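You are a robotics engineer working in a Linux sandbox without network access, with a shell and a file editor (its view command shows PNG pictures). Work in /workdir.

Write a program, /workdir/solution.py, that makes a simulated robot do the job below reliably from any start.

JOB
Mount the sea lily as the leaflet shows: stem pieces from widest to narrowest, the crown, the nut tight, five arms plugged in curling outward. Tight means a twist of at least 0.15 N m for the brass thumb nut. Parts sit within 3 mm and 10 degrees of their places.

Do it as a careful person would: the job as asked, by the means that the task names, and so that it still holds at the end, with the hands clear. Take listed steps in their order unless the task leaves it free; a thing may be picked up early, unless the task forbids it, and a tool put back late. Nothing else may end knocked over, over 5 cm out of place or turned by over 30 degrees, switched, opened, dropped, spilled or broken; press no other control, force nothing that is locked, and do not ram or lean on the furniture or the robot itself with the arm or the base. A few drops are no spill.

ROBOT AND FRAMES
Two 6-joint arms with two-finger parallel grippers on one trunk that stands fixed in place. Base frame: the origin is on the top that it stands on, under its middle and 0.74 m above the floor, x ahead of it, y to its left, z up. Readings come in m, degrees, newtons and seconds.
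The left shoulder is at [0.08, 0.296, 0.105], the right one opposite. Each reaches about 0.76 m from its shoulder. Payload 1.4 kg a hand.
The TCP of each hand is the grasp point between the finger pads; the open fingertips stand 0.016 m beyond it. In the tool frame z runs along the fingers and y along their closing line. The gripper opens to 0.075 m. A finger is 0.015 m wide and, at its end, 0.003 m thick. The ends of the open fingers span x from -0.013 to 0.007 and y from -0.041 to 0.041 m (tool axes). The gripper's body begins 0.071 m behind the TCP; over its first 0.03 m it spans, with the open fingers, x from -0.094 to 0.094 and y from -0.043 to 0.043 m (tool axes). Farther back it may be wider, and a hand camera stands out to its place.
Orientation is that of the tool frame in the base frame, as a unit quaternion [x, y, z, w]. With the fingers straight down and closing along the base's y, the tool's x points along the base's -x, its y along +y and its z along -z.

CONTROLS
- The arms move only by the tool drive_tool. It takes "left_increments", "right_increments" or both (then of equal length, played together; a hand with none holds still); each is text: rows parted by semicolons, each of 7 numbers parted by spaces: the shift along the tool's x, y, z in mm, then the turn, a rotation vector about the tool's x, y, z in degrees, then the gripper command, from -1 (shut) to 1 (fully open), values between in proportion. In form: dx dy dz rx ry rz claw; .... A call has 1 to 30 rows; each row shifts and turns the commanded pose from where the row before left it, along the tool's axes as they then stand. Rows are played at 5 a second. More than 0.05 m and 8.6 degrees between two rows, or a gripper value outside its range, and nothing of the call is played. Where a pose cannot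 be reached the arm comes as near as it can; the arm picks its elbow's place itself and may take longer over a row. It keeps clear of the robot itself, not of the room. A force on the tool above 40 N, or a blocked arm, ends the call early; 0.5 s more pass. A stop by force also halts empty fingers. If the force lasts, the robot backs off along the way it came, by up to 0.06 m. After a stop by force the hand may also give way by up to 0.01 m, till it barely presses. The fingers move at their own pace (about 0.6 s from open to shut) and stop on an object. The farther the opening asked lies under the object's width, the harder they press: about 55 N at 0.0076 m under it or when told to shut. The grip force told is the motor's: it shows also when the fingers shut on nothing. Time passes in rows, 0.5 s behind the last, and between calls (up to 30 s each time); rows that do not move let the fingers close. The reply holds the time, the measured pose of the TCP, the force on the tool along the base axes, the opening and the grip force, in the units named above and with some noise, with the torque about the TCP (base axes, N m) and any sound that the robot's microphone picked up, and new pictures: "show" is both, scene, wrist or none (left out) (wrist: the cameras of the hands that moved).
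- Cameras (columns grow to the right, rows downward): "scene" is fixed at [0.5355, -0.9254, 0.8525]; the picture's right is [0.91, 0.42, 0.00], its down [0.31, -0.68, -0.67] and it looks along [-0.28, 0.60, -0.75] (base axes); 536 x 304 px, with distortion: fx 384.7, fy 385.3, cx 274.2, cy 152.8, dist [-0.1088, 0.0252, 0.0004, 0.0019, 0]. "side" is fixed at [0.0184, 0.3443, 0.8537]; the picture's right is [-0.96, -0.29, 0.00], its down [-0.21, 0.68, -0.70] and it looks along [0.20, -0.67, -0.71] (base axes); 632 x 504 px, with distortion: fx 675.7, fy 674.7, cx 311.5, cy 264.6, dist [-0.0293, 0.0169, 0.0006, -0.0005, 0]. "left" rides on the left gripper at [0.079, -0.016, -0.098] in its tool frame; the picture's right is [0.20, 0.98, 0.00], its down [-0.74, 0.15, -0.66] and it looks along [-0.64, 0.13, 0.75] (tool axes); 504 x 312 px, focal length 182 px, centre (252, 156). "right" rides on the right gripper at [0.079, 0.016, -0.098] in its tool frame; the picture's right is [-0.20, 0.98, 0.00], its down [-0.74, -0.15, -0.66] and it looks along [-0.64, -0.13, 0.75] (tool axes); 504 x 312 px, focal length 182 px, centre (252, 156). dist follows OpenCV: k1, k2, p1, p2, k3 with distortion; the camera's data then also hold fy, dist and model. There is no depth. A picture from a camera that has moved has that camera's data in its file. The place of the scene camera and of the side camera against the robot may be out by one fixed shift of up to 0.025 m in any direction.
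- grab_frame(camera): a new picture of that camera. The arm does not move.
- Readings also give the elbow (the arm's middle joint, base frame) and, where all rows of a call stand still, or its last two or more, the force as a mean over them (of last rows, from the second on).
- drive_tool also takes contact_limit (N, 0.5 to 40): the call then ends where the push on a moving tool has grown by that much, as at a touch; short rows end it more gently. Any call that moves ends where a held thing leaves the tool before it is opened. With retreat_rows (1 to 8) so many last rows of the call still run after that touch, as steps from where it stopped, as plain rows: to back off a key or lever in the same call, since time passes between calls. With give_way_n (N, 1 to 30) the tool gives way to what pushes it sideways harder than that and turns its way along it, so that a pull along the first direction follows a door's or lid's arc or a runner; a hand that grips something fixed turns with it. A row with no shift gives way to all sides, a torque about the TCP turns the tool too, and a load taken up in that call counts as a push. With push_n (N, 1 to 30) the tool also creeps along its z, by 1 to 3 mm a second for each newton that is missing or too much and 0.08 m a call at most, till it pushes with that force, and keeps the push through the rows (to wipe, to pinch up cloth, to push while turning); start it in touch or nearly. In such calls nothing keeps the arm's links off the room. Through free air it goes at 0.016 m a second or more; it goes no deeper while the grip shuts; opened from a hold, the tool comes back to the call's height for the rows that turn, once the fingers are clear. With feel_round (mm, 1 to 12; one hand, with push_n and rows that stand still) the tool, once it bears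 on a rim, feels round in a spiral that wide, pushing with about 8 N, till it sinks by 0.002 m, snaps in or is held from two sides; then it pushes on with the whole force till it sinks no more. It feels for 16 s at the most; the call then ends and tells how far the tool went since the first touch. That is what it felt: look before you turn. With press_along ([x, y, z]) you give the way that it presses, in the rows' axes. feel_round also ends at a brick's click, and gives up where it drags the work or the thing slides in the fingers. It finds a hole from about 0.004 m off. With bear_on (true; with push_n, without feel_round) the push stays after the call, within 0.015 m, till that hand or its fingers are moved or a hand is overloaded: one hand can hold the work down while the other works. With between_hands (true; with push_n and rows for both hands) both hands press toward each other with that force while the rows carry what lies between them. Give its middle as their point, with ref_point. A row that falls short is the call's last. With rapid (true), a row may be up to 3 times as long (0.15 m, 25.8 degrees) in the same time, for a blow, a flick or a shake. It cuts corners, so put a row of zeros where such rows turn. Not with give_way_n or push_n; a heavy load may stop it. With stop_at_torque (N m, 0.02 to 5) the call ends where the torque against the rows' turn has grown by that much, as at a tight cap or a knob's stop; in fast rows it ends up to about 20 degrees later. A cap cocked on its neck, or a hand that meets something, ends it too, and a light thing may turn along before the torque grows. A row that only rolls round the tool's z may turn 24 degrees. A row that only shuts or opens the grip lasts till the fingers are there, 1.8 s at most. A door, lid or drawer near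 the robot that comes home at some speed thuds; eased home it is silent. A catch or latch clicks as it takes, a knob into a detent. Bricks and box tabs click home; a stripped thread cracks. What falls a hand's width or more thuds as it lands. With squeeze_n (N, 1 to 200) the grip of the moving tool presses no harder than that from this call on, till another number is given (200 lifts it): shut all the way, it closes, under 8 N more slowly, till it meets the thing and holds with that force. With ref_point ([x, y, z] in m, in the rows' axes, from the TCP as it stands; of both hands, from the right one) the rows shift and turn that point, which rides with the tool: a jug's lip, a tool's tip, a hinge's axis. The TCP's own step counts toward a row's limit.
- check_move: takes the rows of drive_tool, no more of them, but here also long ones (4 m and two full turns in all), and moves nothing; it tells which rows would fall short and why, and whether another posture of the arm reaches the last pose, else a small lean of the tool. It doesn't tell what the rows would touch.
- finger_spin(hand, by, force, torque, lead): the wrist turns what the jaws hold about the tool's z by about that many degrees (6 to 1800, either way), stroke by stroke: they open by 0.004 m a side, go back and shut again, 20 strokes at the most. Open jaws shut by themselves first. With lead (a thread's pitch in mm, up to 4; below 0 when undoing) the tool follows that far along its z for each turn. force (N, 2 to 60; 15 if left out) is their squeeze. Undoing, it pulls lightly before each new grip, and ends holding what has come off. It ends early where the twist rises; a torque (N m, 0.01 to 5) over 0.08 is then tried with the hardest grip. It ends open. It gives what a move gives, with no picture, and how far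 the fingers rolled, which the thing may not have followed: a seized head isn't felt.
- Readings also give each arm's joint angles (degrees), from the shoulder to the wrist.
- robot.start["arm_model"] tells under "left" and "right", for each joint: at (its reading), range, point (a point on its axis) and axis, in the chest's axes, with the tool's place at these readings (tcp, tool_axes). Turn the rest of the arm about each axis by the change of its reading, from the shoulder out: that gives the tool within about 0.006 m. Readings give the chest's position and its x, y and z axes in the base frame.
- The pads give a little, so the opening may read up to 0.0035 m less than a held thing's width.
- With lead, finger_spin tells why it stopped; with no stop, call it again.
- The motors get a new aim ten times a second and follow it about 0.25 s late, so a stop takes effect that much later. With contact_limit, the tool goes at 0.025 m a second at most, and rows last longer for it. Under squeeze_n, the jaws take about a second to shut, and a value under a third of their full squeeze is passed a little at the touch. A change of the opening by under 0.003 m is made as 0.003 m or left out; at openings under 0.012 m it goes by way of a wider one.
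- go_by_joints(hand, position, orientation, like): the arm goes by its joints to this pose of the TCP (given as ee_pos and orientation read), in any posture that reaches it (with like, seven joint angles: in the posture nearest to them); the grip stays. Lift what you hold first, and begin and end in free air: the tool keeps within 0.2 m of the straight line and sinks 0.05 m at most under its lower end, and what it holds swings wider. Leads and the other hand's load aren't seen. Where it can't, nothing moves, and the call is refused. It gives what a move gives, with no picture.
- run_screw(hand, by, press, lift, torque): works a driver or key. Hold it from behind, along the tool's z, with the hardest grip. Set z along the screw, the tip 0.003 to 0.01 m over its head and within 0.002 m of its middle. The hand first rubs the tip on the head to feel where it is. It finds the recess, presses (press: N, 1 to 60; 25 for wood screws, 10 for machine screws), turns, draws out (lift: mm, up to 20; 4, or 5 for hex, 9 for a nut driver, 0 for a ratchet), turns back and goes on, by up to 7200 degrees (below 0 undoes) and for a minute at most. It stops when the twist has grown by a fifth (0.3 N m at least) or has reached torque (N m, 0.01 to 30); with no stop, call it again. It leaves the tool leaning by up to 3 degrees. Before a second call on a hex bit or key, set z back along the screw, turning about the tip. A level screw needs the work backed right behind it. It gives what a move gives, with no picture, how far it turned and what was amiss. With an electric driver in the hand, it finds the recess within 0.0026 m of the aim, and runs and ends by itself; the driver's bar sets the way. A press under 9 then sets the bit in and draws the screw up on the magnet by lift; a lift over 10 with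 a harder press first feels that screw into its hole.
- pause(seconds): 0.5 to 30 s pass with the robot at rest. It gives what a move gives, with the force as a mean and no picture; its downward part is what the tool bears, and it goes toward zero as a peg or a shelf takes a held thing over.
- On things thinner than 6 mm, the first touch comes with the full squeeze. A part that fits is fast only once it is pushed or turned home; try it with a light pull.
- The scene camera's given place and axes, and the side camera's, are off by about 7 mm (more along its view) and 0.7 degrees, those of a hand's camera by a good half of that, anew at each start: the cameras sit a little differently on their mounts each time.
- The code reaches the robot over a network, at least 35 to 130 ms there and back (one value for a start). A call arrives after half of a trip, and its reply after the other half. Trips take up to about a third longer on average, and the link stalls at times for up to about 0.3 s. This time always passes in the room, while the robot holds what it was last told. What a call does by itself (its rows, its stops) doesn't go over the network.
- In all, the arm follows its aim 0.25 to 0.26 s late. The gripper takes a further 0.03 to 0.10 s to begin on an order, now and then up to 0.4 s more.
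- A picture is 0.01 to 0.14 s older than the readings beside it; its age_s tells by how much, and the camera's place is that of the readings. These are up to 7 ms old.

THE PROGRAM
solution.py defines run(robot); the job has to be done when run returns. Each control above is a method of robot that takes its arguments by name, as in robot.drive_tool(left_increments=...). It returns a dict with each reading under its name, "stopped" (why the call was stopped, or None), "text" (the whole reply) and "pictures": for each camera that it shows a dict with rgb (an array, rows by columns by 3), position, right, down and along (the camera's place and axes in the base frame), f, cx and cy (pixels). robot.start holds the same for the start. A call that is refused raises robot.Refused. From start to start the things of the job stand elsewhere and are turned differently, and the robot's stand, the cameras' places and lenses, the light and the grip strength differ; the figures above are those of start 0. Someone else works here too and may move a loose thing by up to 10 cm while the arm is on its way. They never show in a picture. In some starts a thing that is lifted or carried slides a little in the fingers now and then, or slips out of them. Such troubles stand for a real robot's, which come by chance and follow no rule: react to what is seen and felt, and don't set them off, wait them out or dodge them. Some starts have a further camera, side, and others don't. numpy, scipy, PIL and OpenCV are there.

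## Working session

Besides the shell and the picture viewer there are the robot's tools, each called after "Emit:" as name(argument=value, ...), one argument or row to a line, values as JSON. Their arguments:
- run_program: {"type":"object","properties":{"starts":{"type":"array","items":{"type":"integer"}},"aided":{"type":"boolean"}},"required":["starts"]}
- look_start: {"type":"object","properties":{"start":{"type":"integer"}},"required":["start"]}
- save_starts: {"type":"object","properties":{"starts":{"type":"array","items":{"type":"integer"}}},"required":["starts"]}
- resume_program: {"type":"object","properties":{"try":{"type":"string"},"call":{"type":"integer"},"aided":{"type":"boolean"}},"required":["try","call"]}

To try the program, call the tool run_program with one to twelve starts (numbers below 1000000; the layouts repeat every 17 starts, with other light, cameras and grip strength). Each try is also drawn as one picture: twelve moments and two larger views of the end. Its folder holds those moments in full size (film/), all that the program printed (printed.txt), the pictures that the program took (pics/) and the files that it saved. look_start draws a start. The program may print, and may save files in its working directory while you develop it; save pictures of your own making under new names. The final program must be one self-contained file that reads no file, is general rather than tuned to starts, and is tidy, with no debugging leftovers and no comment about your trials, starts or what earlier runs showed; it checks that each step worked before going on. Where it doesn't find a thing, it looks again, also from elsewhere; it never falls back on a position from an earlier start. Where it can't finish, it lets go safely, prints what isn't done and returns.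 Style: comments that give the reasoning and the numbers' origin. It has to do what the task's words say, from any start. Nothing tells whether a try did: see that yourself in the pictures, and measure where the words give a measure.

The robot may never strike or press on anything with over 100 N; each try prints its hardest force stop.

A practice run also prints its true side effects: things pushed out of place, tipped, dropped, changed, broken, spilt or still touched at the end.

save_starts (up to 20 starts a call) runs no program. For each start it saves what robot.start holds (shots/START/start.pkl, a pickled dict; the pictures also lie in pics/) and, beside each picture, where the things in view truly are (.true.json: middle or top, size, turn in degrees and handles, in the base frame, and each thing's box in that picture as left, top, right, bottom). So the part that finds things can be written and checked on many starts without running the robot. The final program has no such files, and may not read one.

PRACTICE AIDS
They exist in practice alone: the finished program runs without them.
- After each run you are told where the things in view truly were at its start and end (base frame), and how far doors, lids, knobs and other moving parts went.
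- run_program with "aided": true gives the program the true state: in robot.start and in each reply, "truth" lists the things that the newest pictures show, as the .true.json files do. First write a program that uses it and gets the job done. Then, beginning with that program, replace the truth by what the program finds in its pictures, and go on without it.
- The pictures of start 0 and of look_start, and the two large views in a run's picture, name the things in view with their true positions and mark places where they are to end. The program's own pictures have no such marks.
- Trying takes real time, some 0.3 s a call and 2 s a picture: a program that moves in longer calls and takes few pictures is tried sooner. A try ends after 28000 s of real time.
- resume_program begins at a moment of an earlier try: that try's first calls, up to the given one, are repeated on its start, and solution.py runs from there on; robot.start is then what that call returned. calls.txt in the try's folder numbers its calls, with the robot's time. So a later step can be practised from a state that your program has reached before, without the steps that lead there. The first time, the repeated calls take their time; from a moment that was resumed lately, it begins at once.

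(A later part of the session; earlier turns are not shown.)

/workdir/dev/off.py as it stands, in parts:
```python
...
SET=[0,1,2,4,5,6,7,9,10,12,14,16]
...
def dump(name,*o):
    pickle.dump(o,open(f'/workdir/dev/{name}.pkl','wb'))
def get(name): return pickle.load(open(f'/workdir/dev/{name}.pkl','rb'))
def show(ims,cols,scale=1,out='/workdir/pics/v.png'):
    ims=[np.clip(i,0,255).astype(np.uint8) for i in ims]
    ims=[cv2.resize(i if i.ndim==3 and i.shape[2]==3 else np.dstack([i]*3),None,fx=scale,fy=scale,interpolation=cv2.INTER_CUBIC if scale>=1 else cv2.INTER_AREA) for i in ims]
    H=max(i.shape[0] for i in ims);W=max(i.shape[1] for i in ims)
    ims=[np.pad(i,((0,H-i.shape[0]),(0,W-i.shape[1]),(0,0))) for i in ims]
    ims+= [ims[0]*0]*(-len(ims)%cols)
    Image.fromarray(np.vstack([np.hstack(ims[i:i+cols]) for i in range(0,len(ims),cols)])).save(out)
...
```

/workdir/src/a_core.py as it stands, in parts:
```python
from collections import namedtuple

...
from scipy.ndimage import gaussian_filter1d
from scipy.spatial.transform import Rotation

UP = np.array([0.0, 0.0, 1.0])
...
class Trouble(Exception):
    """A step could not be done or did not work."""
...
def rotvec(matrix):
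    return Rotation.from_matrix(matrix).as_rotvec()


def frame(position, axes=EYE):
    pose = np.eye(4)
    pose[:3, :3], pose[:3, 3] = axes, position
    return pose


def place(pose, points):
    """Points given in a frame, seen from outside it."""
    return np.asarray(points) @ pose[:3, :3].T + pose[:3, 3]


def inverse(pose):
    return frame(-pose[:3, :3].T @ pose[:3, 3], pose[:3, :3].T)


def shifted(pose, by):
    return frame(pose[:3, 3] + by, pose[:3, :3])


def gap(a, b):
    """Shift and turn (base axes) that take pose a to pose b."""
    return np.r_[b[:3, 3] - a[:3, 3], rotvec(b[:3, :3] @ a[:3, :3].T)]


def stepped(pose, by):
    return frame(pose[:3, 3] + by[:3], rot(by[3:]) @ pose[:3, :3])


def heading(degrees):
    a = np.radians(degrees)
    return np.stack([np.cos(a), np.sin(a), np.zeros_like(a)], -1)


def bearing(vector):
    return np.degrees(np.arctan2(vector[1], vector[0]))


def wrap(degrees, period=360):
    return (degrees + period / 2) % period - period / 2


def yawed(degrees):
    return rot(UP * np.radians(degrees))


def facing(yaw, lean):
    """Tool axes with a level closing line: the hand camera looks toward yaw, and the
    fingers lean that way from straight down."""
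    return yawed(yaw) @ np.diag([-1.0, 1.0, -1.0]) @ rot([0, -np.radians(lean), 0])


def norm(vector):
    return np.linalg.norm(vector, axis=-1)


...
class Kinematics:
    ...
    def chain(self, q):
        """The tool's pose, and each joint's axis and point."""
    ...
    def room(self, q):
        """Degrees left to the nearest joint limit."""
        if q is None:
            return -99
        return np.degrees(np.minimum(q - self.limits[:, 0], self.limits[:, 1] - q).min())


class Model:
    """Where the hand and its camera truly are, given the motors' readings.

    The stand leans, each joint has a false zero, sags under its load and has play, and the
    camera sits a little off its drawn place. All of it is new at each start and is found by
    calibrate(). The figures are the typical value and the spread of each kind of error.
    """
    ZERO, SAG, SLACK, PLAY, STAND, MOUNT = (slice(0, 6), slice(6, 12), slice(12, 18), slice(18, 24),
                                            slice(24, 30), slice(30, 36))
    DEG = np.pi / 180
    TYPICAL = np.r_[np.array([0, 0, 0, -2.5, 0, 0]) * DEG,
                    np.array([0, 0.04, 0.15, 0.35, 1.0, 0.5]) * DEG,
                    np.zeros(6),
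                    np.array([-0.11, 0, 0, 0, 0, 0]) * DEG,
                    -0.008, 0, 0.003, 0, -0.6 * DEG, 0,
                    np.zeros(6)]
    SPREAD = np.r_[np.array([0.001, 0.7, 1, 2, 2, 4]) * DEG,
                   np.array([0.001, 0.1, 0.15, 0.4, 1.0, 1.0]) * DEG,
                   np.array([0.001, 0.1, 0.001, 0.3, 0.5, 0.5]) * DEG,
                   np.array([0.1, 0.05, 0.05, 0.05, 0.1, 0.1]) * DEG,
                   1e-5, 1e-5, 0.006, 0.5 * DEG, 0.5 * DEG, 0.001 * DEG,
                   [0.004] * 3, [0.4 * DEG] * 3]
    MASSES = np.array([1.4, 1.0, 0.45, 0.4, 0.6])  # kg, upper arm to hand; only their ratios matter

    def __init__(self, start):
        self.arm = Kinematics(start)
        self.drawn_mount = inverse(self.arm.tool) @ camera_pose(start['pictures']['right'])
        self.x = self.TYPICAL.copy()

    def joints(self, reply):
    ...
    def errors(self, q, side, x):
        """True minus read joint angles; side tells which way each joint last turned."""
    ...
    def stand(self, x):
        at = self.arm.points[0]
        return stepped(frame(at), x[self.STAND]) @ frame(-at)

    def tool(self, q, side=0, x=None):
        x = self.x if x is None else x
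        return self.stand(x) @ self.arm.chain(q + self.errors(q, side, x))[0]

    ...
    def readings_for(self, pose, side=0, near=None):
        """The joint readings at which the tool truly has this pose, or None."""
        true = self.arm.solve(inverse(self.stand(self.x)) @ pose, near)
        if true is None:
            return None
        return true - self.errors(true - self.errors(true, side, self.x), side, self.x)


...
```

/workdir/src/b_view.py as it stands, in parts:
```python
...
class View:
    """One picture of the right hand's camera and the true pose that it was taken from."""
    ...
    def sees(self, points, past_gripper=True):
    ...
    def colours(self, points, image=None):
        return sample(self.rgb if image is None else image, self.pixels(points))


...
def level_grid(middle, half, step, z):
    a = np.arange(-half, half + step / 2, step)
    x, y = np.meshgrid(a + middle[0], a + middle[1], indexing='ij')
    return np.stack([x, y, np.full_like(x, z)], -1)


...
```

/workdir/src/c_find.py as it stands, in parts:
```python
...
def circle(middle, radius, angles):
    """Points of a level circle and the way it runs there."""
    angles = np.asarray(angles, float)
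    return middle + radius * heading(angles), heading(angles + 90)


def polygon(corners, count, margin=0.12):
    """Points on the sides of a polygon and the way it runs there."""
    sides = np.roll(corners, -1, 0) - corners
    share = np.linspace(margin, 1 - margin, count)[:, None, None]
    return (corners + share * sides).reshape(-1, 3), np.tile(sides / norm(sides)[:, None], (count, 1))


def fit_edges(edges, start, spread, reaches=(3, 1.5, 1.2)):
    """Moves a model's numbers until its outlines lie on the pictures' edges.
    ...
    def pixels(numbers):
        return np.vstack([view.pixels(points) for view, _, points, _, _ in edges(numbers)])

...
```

View /workdir/pics/v.png

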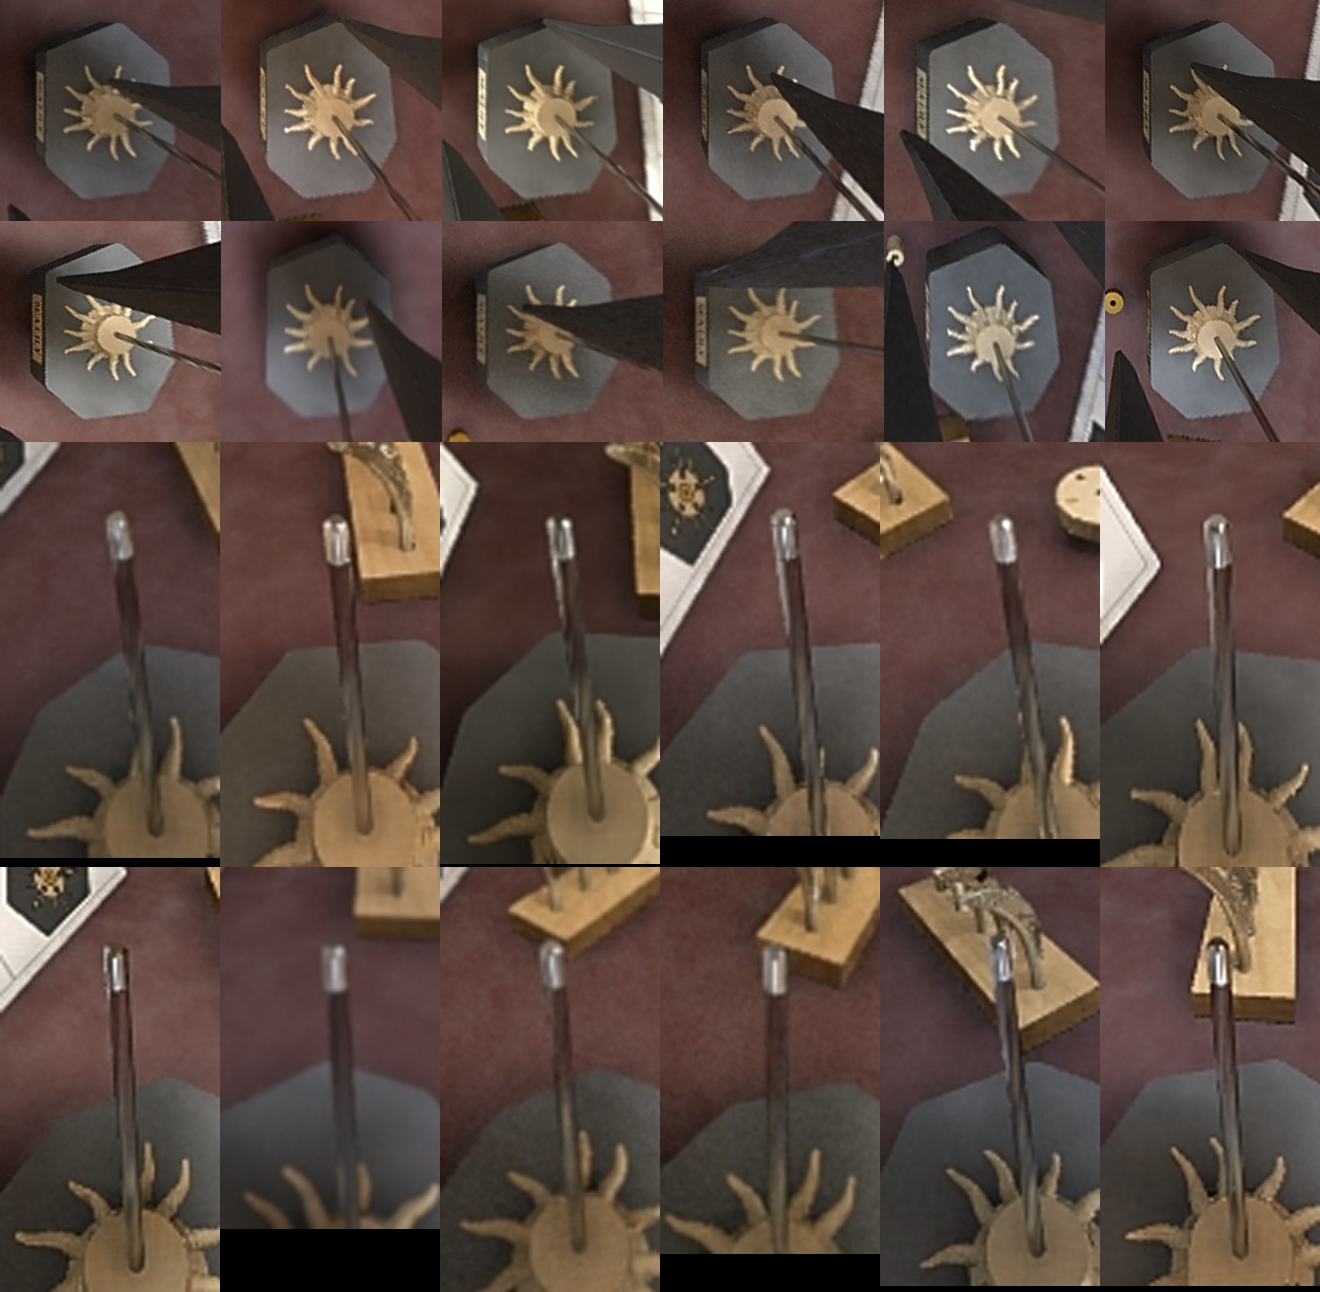

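```bash
cd /workdir/dev; cat > u5.py <<'E'
exec(open('off.py').read())
def chroma(c): c=np.log(np.maximum(c,0)+4);return np.stack([c[...,0]-c[...,1],c[...,1]-c[...,2],c[...,1]],-1)
for s in SET:
    model,V,spots=get(f'd{s}');G,ang,T=get(f'g{s}')
    b=T['sea lily base'];c=place(G,[*b['centre'][:2],0.026]);h=T['arm holder'];hc=place(G,[*h['centre'][:2],0.02])
    P={'table':c*[1,1,0]+0.125*heading(np.arange(120,260,4.)),'slab':c+0.057*heading(np.arange(0,360,6.)),'wood':hc+np.linspace(-.08,.08,30)[:,None]*heading(h['yaw']+ang)-0.02*heading(h['yaw']+ang+90)}
    O={k:[] for k in P}
    for v in V[:15]:
        m={k:np.median(chroma(v.colours(p[v.sees(p)])),0) for k,p in P.items() if v.sees(p).sum()>10}
        if 'table' in m:
            for k in m: O[k].append(m[k]-(m['table'] if k!='table' else 0))
    print(s,*[f'{k} {np.mean(o,0)}±{np.std(o,0)[:2]}' for k,o in O.items() if o])
E
python3 u5.py
```

```text
0 table [0.32 0.03 4.12]±[0.02 0.02] slab [-0.31 -0.05  0.41]±[0.02 0.02] wood [-0.11  0.31  0.69]±[0.01 0.  ]
1 table [0.36 0.09 4.4 ]±[0.03 0.04] slab [-0.31 -0.07  0.4 ]±[0.03 0.04] wood [-0.13  0.3   0.76]±[0.01 0.01]
2 table [0.35 0.13 4.1 ]±[0.01 0.01] slab [-0.32 -0.06  0.45]±[0.01 0.01] wood [-0.11  0.31  0.87]±[0. 0.]
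4 table [0.31 0.06 4.33]±[0.01 0.01] slab [-0.29 -0.05  0.35]±[0.01 0.01] wood [-0.1   0.29  0.75]±[0.01 0.02]
5 table [0.34 0.07 4.31]±[0.01 0.01] slab [-0.32 -0.05  0.39]±[0.01 0.01] wood [-0.13  0.3   0.76]±[0. 0.]
6 table [0.31 0.06 4.35]±[0.02 0.02] slab [-0.29 -0.05  0.34]±[0.01 0.01] wood [-0.1   0.31  0.77]±[0.01 0.  ]
7 table [0.28 0.06 4.67]±[0.01 0.01] slab [-0.29 -0.04  0.34]±[0.01 0.  ] wood [-0.13  0.27  0.53]±[0.02 0.02]
9 table [0.31 0.   4.36]±[0.05 0.06] slab [-0.31 -0.06  0.46]±[0.06 0.06] wood [-0.16  0.27  0.9 ]±[0.06 0.07]
10 table [0.32 0.08 4.36]±[0.01 0.01] slab [-0.3  -0.04  0.33]±[0.01 0.01] wood [-0.11  0.3   0.93]±[0.01 0.  ]
12 table [0.34 0.12 4.18]±[0.02 0.01] slab [-0.31 -0.05  0.45]±[0.01 0.01] wood [-0.11  0.28  0.79]±[0.   0.01]
14 table [ 0.29 -0.01  4.12]±[0.03 0.02] slab [-0.33 -0.06  0.47]±[0.03 0.02] wood [-0.13  0.29  0.83]±[0.03 0.03]
16 table [ 0.27 -0.    4.4 ]±[0.02 0.03] slab [-0.3  -0.05  0.41]±[0.02 0.03] wood [-0.11  0.29  0.77]±[0.02 0.03]
```

```bash
cd /workdir/src && cat > d_shapes.py <<'E'

# Outlines about the rod and about the holder's middle, their heights, and their tints beside the table's.
Shape = namedtuple('Shape', 'name corners tint')
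SLAB = Shape('base', np.array([(-90.2, 12.1, 26), (-60.3, -61.9, 26), (55.2, -62.2, 26), (87.8, -25.5, 26),
                               (79.8, 39.5, 26), (29.9, 67.7, 26), (-50.1, 60.0, 26)]) / 1000, (-0.31, -0.05))
HOLDER = Shape('arm holder', np.array([(-90, -30, 20), (90, -30, 20), (90, 30, 20), (-90, 30, 20)]) / 1000,
               (-0.12, 0.30))
TABLE_TINT = (0.32, 0.06)


def tint(rgb):
    """Red over green and green over blue, as logarithms: shade does not change them."""
    return -np.diff(np.log(np.maximum(rgb, 0) + 4), axis=-1)


def likeness(tints, to):
    return np.exp(-((tints - to) ** 2).sum(-1) / (2 * 0.1 ** 2))


def flat_pose(x):
    return frame([x[0], x[1], 0], rot(UP * x[2]))


def search_shape(views, shape, middle, half):
    """Rough place of a flat outline: its own tint inside and the table's round it."""
    step = 0.004
    grid = level_grid(middle, half + 0.1, step, shape.corners[0, 2])
    votes, count = np.zeros((2, *grid.shape[:2]), np.float32), np.zeros(grid.shape[:2], np.float32)
    for view in views:
        valid = view.sees(grid) & (norm(grid - view.eye) < 3.5 * view.eye[2])
        tints, table = tint(view.colours(grid)), np.array(TABLE_TINT)
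        for _ in range(2):
            weight = likeness(tints, table) * valid + 1e-9
            table = (tints * weight[..., None]).sum((0, 1)) / weight.sum()
        votes += valid * np.array([likeness(tints, table + shape.tint), likeness(tints, table)])
        count += valid
    evidence = (votes[0] - votes[1]) / np.maximum(count, 1)
    best = (-1, None)
    for yaw in np.radians(np.arange(0, 360, 5)):
        inside = np.zeros((59, 59), np.uint8)
        outline = place(flat_pose([0, 0, yaw]), shape.corners)[:, 1::-1] / step + 29
        cv2.fillPoly(inside, [np.round(outline * 16).astype(np.int32)], 1, shift=4)
        round_it = cv2.dilate(inside, np.ones((7, 7), np.uint8)) - inside
        score = cv2.filter2D(evidence, -1, inside / inside.sum() - round_it / round_it.sum())[25:-25, 25:-25]
        if score.max() > best[0]:
            at = grid[25:-25, 25:-25][np.unravel_index(score.argmax(), score.shape)]
            best = (score.max(), np.array([at[0], at[1], yaw]))
    return best


def fit_shape(views, shape, x, reaches=(4, 2, 1.5)):
    """Exact place (x, y, yaw) of an outline from its edges, or None where too few of them show."""
    points, directions = polygon(shape.corners, 14)
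    shown = [(view, view.sees(place(flat_pose(x), points))) for view in views]
    shown = [(view, part) for view, part in shown if part.sum() > 0.25 * len(points)]
    if not shown:
        return None

    def edges(x):
        pose = flat_pose(x)
        return [(view, view.rgb, place(pose, points[part]), directions[part] @ pose[:3, :3].T, 0)
                for view, part in shown]

    x, error, good = fit_edges(edges, x, [0.01, 0.01, 0.1], reaches)
    return x if good.mean() > 0.45 and error[:2].max() < 0.0005 else None


def find_shape(views, shape, middle, half):
    score, x = search_shape(views, shape, middle, half)
    return fit_shape(views, shape, x) if score > 0.6 else None

E
cd ../dev; cat > u6.py <<'E'
exec(open('off.py').read())
D={}
for s in SET:
    model,V,spots=get(f'd{s}');G,ang,T=get(f'g{s}');o=''
    for sh,n in ((SLAB,'sea lily base'),(HOLDER,'arm holder')):
        t=time.time();sc,x=search_shape(V[:15],sh,[0.42,-0.35],0.3);y=fit_shape(V,sh,x);t=time.time()-t
        c=place(G,T[n]['centre'])
        o+=' %s sc %.2f t%.1f '%(n,sc,t)+(str(yawed(-T[n]['yaw'])[:2,:2]@(y[:2]-c[:2])*1000)+' %.1f'%wrap(np.degrees(y[2])-ang-T[n]['yaw'],360 if sh is SLAB else 180) if y is not None else 'none')
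        D[s,n]=y
    print(s,o)
    # template refinement
    x0=D[s,'sea lily base']
    W=[v for v in V if norm((v.eye-[*x0[:2],0])[:2])<0.28]
    def mdl(x):
        c=np.c_[x[:14].reshape(7,2),np.full(7,x[14])];P=flat_pose(x0)
        return [(place(P,a),b@P[:3,:3].T) for a,b in (polygon(c,12),circle(np.array([x[15],x[16],x[17]]),x[18],np.arange(0,360,9)))]
    s0=np.r_[SLAB.corners[:,:2].ravel(),0.026,0,0,0.036,0.0186]
    M=[[v.sees(a) for a,b in mdl(s0)] for v in W]
    def edges(x):
        m=mdl(x);return [(v,v.rgb,a[k],b[k],0) for v,ms in zip(W,M) for (a,b),k in zip(m,ms) if k.sum()>1]
    x,e,g=fit_edges(edges,s0,[0.005]*19);D[s,'tpl']=x
    # rod, upper and lower part
    out=[]
    for z0,z1 in((0.168,0.174),(0.04,0.07),(0.1,0.16)):
        zs=np.linspace(z0,z1,8)[:,None]*UP;c=np.r_[x0[:2],0]
        Wr=[v for v in W if v.sees(c+zs).all()]
        def edges(y):
            O=[]
            for v in Wr:
                d=heading(bearing(c-v.eye)+90)
                for sg in(1,-1): O.append((v,v.rgb,c+[y[0],y[1],0]+zs+sg*d*y[2],np.tile(UP,(8,1)),0))
            return O
        y,e,g=fit_edges(edges,[0,0,0.003],[0.002,0.002,0.001],(2,1.5,1.2));out.append(np.r_[rot(-UP*x0[2])[:2,:2]@y[:2],y[2]]*1000)
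    D[s,'rod']=out;print('     hold',x[14:]*1000,'rod',*out)
A=np.array([D[s,'tpl'] for s in SET])*1000;print(A.mean(0),A.std(0));A=np.array([D[s,'rod'] for s in SET]);print(A.mean(0),A.std(0))
dump('shapes',D)
E
python3 u6.py
```

```text
0  sea lily base sc 1.21 t0.3 [ 1.11 -2.31] 0.0 arm holder sc 1.08 t0.3 [-0.35  0.41] -0.0
     hold [25.97 -0.07 -0.08 36.02 18.63] rod [0.26 0.08 2.73] [-0.05 -0.32  2.94] [ 0.12 -0.49  2.75]
1  sea lily base sc 1.18 t0.3 [ 0.26 -2.62] 0.6 arm holder sc 1.02 t0.3 [-0.03  0.05] 0.1
     hold [25.71 -0.01  0.04 35.83 18.56] rod [0.28 0.68 3.01] [0.07 0.07 2.93] [0.3  0.38 3.03]
2  sea lily base sc 1.07 t0.3 [ 1.2  -3.03] -0.3 arm holder sc 0.99 t0.3 [-0.28 -0.54] -0.6
     hold [26.08 -0.15 -0.14 36.17 18.52] rod [0.31 0.44 2.81] [ 0.01 -0.22  2.98] [ 0.28 -0.34  2.55]
4  sea lily base sc 1.18 t0.3 [ 1.62 -2.27] 0.5 arm holder sc 0.91 t0.3 [1.93 0.92] -0.2
     hold [26.51 -0.73 -0.88 36.55 18.61] rod [-0.41 -0.63  2.67] [-0.74 -1.05  2.92] [-1.09 -1.43  2.76]
5  sea lily base sc 1.16 t0.3 [ 0.93 -2.85] 0.2 arm holder sc 1.08 t0.3 [0.49 0.18] -0.2
     hold [25.8  -0.06 -0.17 36.11 18.53] rod [0.05 0.51 2.89] [ 0.13 -0.18  2.93] [0.14 0.07 2.9 ]
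6  sea lily base sc 1.23 t0.3 [ 0.43 -2.2 ] 0.3 arm holder sc 0.93 t0.3 [-0.62 -0.15] -0.5
     hold [25.91 -0.01 -0.17 35.98 18.49] rod [0.3  0.36 2.68] [ 0.01 -0.29  2.93] [ 0.28 -0.53  2.82]
7  sea lily base sc 1.38 t0.3 [ 0.05 -3.16] 0.4 arm holder sc 1.09 t0.3 [-0.36  0.26] 0.4
     hold [26.08 -0.01 -0.19 36.11 18.49] rod [ 0.2  -0.34  2.71] [ 0.07 -0.22  2.89] [0.3  0.07 2.73]
9  sea lily base sc 1.29 t0.3 [-0.6  -2.71] -0.3 arm holder sc 1.12 t0.3 [-1.12 -0.64] -0.6
     hold [25.25  0.27  0.06 36.04 18.53] rod [-0.24 -0.37  2.47] [0.46 0.1  2.77] [0.53 0.07 2.68]
10  sea lily base sc 1.28 t0.3 [ 0.05 -2.87] -0.1 arm holder sc 0.96 t0.3 [-1.49  0.05] 0.1
     hold [25.49 -0.04  0.41 35.77 18.61] rod [-0.85  0.53  1.93] [-0.13  0.02  2.85] [0.17 0.12 2.64]
12  sea lily base sc 1.17 t0.3 [ 0.8  -2.07] 0.4 arm holder sc 0.84 t0.3 [ 0.29 -6.54] -7.3
     hold [26.2  -0.2  -0.25 36.28 18.5 ] rod [-1.17 -1.06  2.26] [-0.03 -0.23  2.92] [-0.68 -1.77  2.27]
14  sea lily base sc 1.15 t0.3 [ 1.15 -2.76] 0.7 arm holder sc 1.16 t0.3 [0.76 0.17] -0.2
     hold [26.05 -0.04 -0.07 35.79 18.54] rod [ 0.01 -0.37  2.76] [-0.41 -0.43  2.94] [-0.26 -0.96  2.7 ]
16  sea lily base sc 1.24 t0.3 [ 0.3  -2.91] 0.4 arm holder sc 1.07 t0.3 [-1.18 -0.49] 0.2
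     hold [25.66  0.1   0.07 35.89 18.43] rod [-0.37  0.77  1.91] [ 0.23 -0.01  2.93] [0.55 0.23 2.97]
[-90.04  12.22 -60.04 -62.67  54.77 -62.32  87.79 -25.52  79.96  39.47  30.01  67.74 -49.79  60.13  25.89  -0.08  -0.11  36.04  18.54] [0.39 0.25 0.78 1.44 0.39 0.44 0.23 0.33 0.16 0.19 0.22 0.19 0.28 0.2  0.32 0.23 0.29 0.21 0.05]
[[-0.14  0.05  2.57]
 [-0.03 -0.23  2.91]
 [ 0.05 -0.38  2.73]] [[0.47 0.56 0.34]
 [0.29 0.29 0.05]
 [0.47 0.66 0.19]]
```

```bash
cd /workdir/src; python3 - <<'E'
s=open('d_shapes.py').read()
a=s.index("SLAB = ");b=s.index("HOLDER = ")
s=s[:a]+"""SLAB = Shape('base', np.array([(-90, 12.4, 26), (-60, -62.4, 26), (55, -62.3, 26), (87.7, -25.2, 26),
                               (80, 39.7, 26), (30, 67.7, 26), (-49.9, 60.1, 26)]) / 1000, (-0.31, -0.05))
"""+s[b:]
open('d_shapes.py','w').write(s)
E
cd ../dev; cat > u7.py <<'E'
exec(open('off.py').read())
D=get('shapes')[0];ims=[]
for s in (0,4,6,7,16,12):
    model,V,spots=get(f'd{s}');x=D[s,'arm holder']
    v=[v for v in V if v.tag=='h'][0]
    u=v.pixels(np.r_[x[:2],0.045]).astype(int);ims.append(v.rgb[max(0,u[1]-60):u[1]+70,max(0,u[0]-90):u[0]+90][::-1,::-1])
show(ims,3,3)
E
python3 u7.py
```

```text
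(no output)
```

View /workdir/pics/v.png

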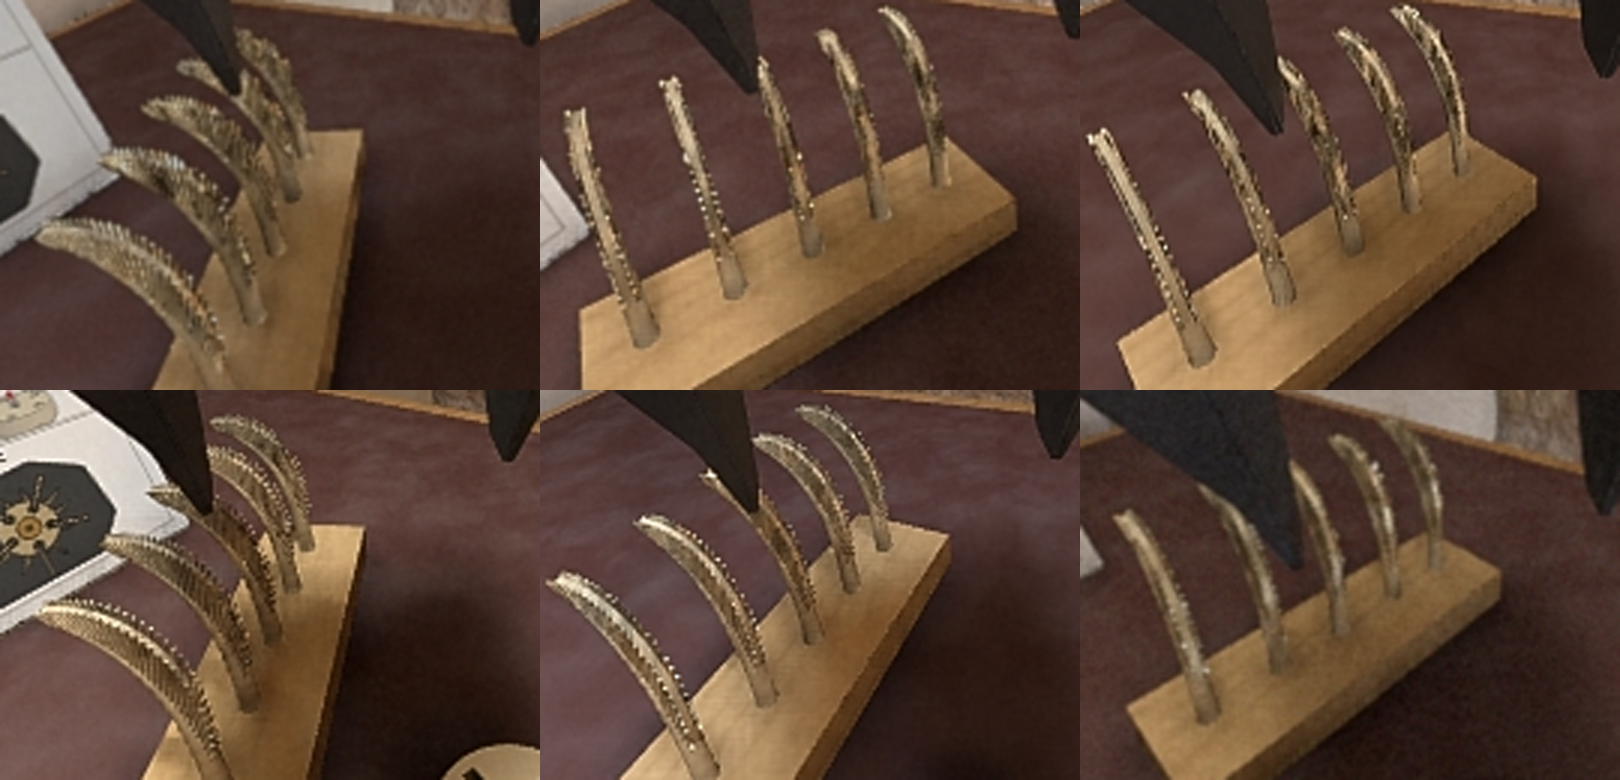

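```bash
cd /workdir/src && sed -i 's/-0.008, 0, 0.003, 0, -0.6 \* DEG, 0,/-0.008, 0, 0, 0, -0.85 * DEG, 0,/; s/1e-5, 1e-5, 0.006, 0.5 \* DEG, 0.5 \* DEG, 0.001 \* DEG,/1e-5, 1e-5, 0.003, 0.2 * DEG, 0.3 * DEG, 0.001 * DEG,/; s/np.array(\[0, 0, 0, -2.5, 0, 0\]) \* DEG,/np.zeros(6),/; s/np.array(\[0.001, 0.7, 1, 2, 2, 4\])/np.array([0.001, 0.5, 0.4, 2.5, 2.5, 3.5])/; s/\[0.004\] \* 3, \[0.4 \* DEG\] \* 3\]/0.005, 0.003, 0.005, [0.25 * DEG] * 3]/; s/np.array(\[-0.11, 0, 0, 0, 0, 0\]) \* DEG/np.array([-0.12, -0.01, -0.02, 0, -0.05, -0.01]) * DEG/; s/np.array(\[0.1, 0.05, 0.05, 0.05, 0.1, 0.1\]) \* DEG/np.array([0.04, 0.02, 0.02, 0.02, 0.04, 0.04]) * DEG/' a_core.py && cat > e_hand.py <<'E'

# ---------------------------------------------------------------- moving

def block(middle, top, radius=0.0, half=(0, 0), yaw=0.0, foot=-1.0):
    """An upright obstacle: a box with half sides `half`, grown by `radius`."""
    return np.array([[middle[0], middle[1], yaw, *half, radius, foot, top]])


def balls_as_blocks(balls):
    return np.vstack([block(b, b[2] + b[3], b[3], foot=b[2] - b[3]) for b in balls])


def hand_balls(opening):
    """The gripper as balls (x, y, z, radius) in the tool frame."""
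    balls = [(0.079, 0.015, -0.098, 0.024), (0.04, 0.01, -0.115, 0.018)]  # the camera and its stalk
    for z in (0.012, 0.006, 0, -0.008, -0.018, -0.03, -0.044, -0.06):
        # Each finger is a wedge: it thickens toward the body, and its back slopes at 45 degrees.
        radius = np.interp(-z, [-0.013, 0.008, 0.017, 0.044], [0.0016, 0.0033, 0.0047, 0.0105])
        front, back = 0.006 - radius, z - 0.018 + radius
        for x in np.linspace(front, min(front, back), 2 + int(abs(front - back) / (2.5 * radius))):
            balls += [(x, side * (opening / 2 + radius), z, radius) for side in (1, -1)]
    balls += [(x, y, -0.086, 0.015) for x in np.linspace(-0.08, -0.006, 5) for y in np.linspace(-0.03, 0.03, 4)]
    return np.array(balls)


def clearance(balls, blocks):
    """The least distance from any ball to any block or to the table."""
    dx, dy = balls[:, None, 0] - blocks[:, 0], balls[:, None, 1] - blocks[:, 1]
    cos, sin = np.cos(blocks[:, 2]), np.sin(blocks[:, 2])
    level = np.hypot(np.maximum(np.abs(dx * cos + dy * sin) - blocks[:, 3], 0),
                     np.maximum(np.abs(dy * cos - dx * sin) - blocks[:, 4], 0)) - blocks[:, 5]
    upright = np.maximum(balls[:, None, 2] - blocks[:, 7], blocks[:, 6] - balls[:, None, 2])
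    apart = np.hypot(np.maximum(level, 0), np.maximum(upright, 0)) + np.minimum(np.maximum(level, upright), 0)
    return (np.minimum(apart.min(1), balls[:, 2]) - balls[:, 3]).min()


class Hand:
    """The right hand, driven in true coordinates."""

    def __init__(self, robot):
        self.robot, self.model = robot, Model(robot.start)
        self.arm = self.model.arm
        self.q, self.side = self.model.joints(robot.start), np.zeros(6)
        self.opening = robot.start['right_width']  # the opening last asked for
        self.load = np.zeros((0, 4))  # what it holds, as balls in the tool frame
        self.note(robot.start)

    def note(self, reply):
        q = self.model.joints(reply)
        self.side = self.side_at(q)
        self.q, self.reply, self.width = q, reply, reply['right_width']
        self.force = np.array(reply.get('right_mean force', reply['right_ft_force']))
        self.halted = bool(reply.get('stopped')) or 'out of reach' in reply['text']
        self.view = View(self.model, reply, self.side) if 'right' in reply.get('pictures', {}) else None

    def side_at(self, q):
        return np.clip(self.side + (q - self.q) / np.radians(0.12), -1, 1)

    @property
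    def pose(self):
        return self.model.tool(self.q, self.side)

    def joints_for(self, pose, near=None, room=1.5):
        """Readings for a true pose that keep `room` degrees off the joints' limits, or None."""
        q = self.model.readings_for(pose, 0, near)
        return q if self.arm.room(q) >= room else None

    def rows(self, poses):
        """Rows that lead through poses as the motors read them.

        They start from the reading, not from the last command, so whatever the arm trails by
        is carried along and made up for.
        """
        last, rows = self.arm.chain(self.q)[0], []
        for pose in poses:
            step = inverse(last) @ pose
            rows.append([*step[:3, 3] * 1000, *np.degrees(rotvec(step[:3, :3]))])
            last = pose
        return rows

    def text(self, rows):
        claw = np.clip(self.opening / 0.0375 - 1, -1, 1)
        return ';'.join(' '.join(f'{value:.4f}' for value in [*row, claw][:7]) for row in rows)

    def play(self, rows, look=False, **options):
        """Plays rows; False if they were cut short."""
        rows = list(rows) + [[0] * 6] * (2 if look else 0)  # a picture lags, so the hand rests first
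        for first in range(0, len(rows), 30):
            if look and first + 30 >= len(rows):
                options['show'] = 'wrist'
            self.note(self.robot.drive_tool(right_increments=self.text(rows[first:first + 30]), **options))
            if self.halted:
                return False
        return True

    def line_rows(self, pose, step=0.02):
        q = self.model.readings_for(pose, self.side, self.q)
        if q is not None:
            q = self.model.readings_for(pose, self.side_at(q), q)
        if q is None:
            raise Trouble('a pose is out of reach')
        start = self.arm.chain(self.q)[0]
        way = gap(start, self.arm.chain(q)[0])
        count = int(max(norm(way[:3]) / step, np.degrees(norm(way[3:])) / 6)) + 1
        return self.rows(stepped(start, way * k / count) for k in range(1, count + 1))

    def line(self, pose, step=0.02, **options):
        return self.play(self.line_rows(pose, step), **options)

    def settle(self, pose, within=0.0008, tries=4, look=False):
        """Friction leaves the arm a millimetre or two off; a few nudges take that out."""
        for _ in range(tries):
            off = gap(self.pose, pose)
            if norm(off[:3]) < within and np.degrees(norm(off[3:])) < 1:
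                break
            self.line(stepped(self.pose, off * (0.75 if norm(off[:3]) < 0.003 else 1)))
        return self.look() if look else None

    def look(self):
        self.play([], look=True)
        return self.view

    def grip(self, opening, **options):
        self.opening = opening
        self.play([[0] * 6] * 3, **options)

    def balls(self, q, opening=None, load=None):
        """Hand, load, wrist and forearm as balls in the room."""
        pose, _, at = self.arm.chain(q + self.model.errors(q, 0, self.model.x))
        opening = max(self.opening, self.width) if opening is None else opening
        local = np.vstack([hand_balls(round(opening, 3)), self.load if load is None else load])
        knuckle = place(pose, [-0.044, 0, -0.125])
        links = [np.linspace(a, b, n) for a, b, n in ((knuckle, at[4], 3), (at[4], at[3], 3), (at[3], at[2], 7))]
        middles = place(self.model.stand(self.model.x), np.vstack([place(pose, local[:, :3]), *links]))
        return np.c_[middles, np.r_[local[:, 3], [0.036] * 13]]

    def between(self, a, b, step):
        """Joint angles from a to b, so close that the hand moves by about `step` between them."""
        tools = [self.arm.chain(q)[0] for q in np.linspace(a, b, 9)]
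        ways = np.array([gap(p, n) for p, n in zip(tools, tools[1:])])
        count = int(8 * max(norm(ways[:, :3]).max(), 0.25 * norm(ways[:, 3:]).max()) / step) + 1
        return np.linspace(a, b, count + 1)[1:]

    def route(self, goal, blocks, margin=0.015):
        """Joint angles to pass on a short clear way to the goal, or None."""
        nodes = [self.q, goal]
        for q in (self.q, goal):
            pose = self.model.tool(q)
            turn = bearing(pose[:3, 3] - self.arm.foot)
            stops = [shifted(pose, UP * up - pose[:3, 2] * back)
                     for up, back in ((0.04, 0), (0.09, 0), (0.14, 0), (0, 0.06), (0.02, 0.12))]
            stops += [frame(self.arm.foot + out * heading(turn) + z * UP, facing(turn, lean))
                      for out, z, lean in ((0.18, 0.13, 5), (0.17, 0.23, 25), (0.26, 0.32, 42), (0.4, 0.25, 35))]
            nodes += [n for n in map(self.joints_for, stops) if n is not None]
        nodes = np.array(nodes)
        free = [clearance(self.balls(q), blocks) for q in nodes]
        need = [min(margin, 0.7 * room - 0.0005) if k < 2 else margin for k, room in enumerate(free)]
        cost = norm((nodes[:, None] - nodes) * [1.3, 1, 1, 0.7, 0.7, 0.3]) + 0.15
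        blocked = np.less(free, need)
        cost[blocked], cost[:, blocked] = 0, 0
        checked = set()
        while True:
            came = shortest_path(cost, indices=0, return_predecessors=True)[1]
            if came[1] < 0:
                return None
            way = [1]
            while way[0] != 0:
                way.insert(0, came[way[0]])
            for a, b in zip(way, way[1:]):
                if (a, b) not in checked:
                    path = self.between(nodes[a], nodes[b], 0.008)
                    # Near a tight start or goal, the room asked for grows with the distance from it.
                    out = 0.002 * np.arange(1, len(path) + 1)
                    wanted = np.minimum(margin, np.minimum(need[a] + out - out[0], need[b] + out[-1] - out))
                    if any(clearance(self.balls(q), blocks) < w for q, w in zip(path, wanted)):
                        cost[a, b] = 0
                        break
                    checked.add((a, b))
            else:
                return nodes[way]

    def travel(self, pose, blocks, look=False):
        """Goes to a pose through free air."""
        for _ in range(3):
            goal = self.joints_for(pose)
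            way = None if goal is None else self.route(goal, blocks)
            if way is None:
                raise Trouble('found no clear way for the arm')
            path = []
            for a, b in zip(way, way[1:]):
                steps = self.between(a, b, 0.028)
                path += [(2 * a + steps[0]) / 3, *steps[:-1], (2 * b + np.vstack([a, steps])[-2]) / 3, b]
            if self.play(self.rows(self.arm.chain(q)[0] for q in path), look=look):
                return self.view
            if self.reply['stopped']:
                raise Trouble('the arm was stopped on its way')
        raise Trouble('the arm did not get to its goal')

    def allowed(self, poses):
        """Whether the robot would let the hand go through these poses without meeting itself."""
        joints = [self.q]
        for pose in poses:
            q = self.joints_for(pose)
            if q is None:
                return False
            joints += list(self.between(joints[-1], q, 0.15))
        rows = self.rows(self.arm.chain(q)[0] for q in joints[1:])
        return 'fall short' not in self.robot.check_move(right_increments=self.text(rows))['text']

E
sed -i 's/^from scipy.spatial.transform/from scipy.sparse.csgraph import shortest_path\nfrom scipy.spatial.transform/; s/^from collections import namedtuple/from collections import namedtuple\nfrom functools import lru_cache/' a_core.py; sed -i 's/^def hand_balls/@lru_cache(None)\ndef hand_balls/' e_hand.py
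cd ../dev; cat > u8.py <<'E'
exec(open('off.py').read())
import matplotlib
E
cat > u8.py <<'E'
exec(open('off.py').read())
for s in SET[:12]:
    model,V,spots=get(f'd{s}');G,ang,T=get(f'g{s}')
    P=spots[(spots[:,2]>0.01)&(spots[:,2]<0.3)&(spots[:,0]>0.25)&(spots[:,0]<0.95)&(spots[:,1]>-0.45)&(spots[:,1]<0.25)]
    rng=np.random.default_rng(0);best=[]
    for k in range(300):
        a,b,c=P[rng.choice(len(P),3,False)];n=np.cross(b-a,c-a);n/=norm(n)+1e-12
        i=np.abs((P-a)@n)<0.003
        if i.sum()>len(best): best=P[i]
    m=best.mean(0);n=np.linalg.svd(best-m)[2][2];n*=np.sign(n[2])
    l=T['sea lily leaflet'];c=place(G,l['centre']);u=heading(l['yaw']+ang);w=heading(l['yaw']+ang+90)
    print(s,len(P),len(best),'tilt %.1f'%np.degrees(np.arccos(n[2])),'yaw %.1f'%wrap(bearing(n)-l['yaw']-ang),'foot',((m-c)@w+m[2]*n[2]/(n@w)).round(3),'u',((best-c)@u).min().round(3),((best-c)@u).max().round(3),'z',best[:,2].min().round(3),best[:,2].max().round(3),l['size'])
E
python3 u8.py
```

```text
0 198 178 tilt 59.9 yaw -89.7 foot -0.1 u -0.205 0.204 z 0.013 0.241 [0.42, 0.193, 0.265]
1 141 116 tilt 59.5 yaw -90.0 foot -0.1 u -0.196 0.133 z 0.012 0.225 [0.42, 0.193, 0.265]
2 288 288 tilt 32.9 yaw -91.6 foot -0.205 u -0.198 0.191 z 0.011 0.256 [0.42, 0.193, 0.265]
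4 190 176 tilt 60.3 yaw -90.8 foot -0.1 u -0.19 0.192 z 0.013 0.264 [0.42, 0.193, 0.265]
5 147 112 tilt 60.0 yaw -90.4 foot -0.1 u -0.199 0.191 z 0.012 0.232 [0.42, 0.193, 0.265]
6 133 126 tilt 60.0 yaw -89.9 foot -0.099 u -0.159 0.192 z 0.016 0.21 [0.42, 0.193, 0.265]
7 193 193 tilt 27.9 yaw -93.9 foot -0.228 u -0.249 0.191 z 0.011 0.192 [0.42, 0.193, 0.265]
9 159 138 tilt 59.5 yaw -89.3 foot -0.1 u -0.198 0.206 z 0.012 0.255 [0.42, 0.193, 0.265]
10 172 143 tilt 59.8 yaw -89.2 foot -0.098 u -0.2 0.203 z 0.012 0.26 [0.42, 0.193, 0.265]
12 196 196 tilt 25.4 yaw -79.9 foot -0.281 u -0.242 0.202 z 0.012 0.262 [0.42, 0.193, 0.265]
14 193 193 tilt 30.4 yaw -97.0 foot -0.216 u -0.199 0.18 z 0.011 0.235 [0.42, 0.193, 0.265]
16 165 165 tilt 42.1 yaw -92.2 foot -0.159 u -0.154 0.236 z 0.012 0.256 [0.42, 0.193, 0.265]
```

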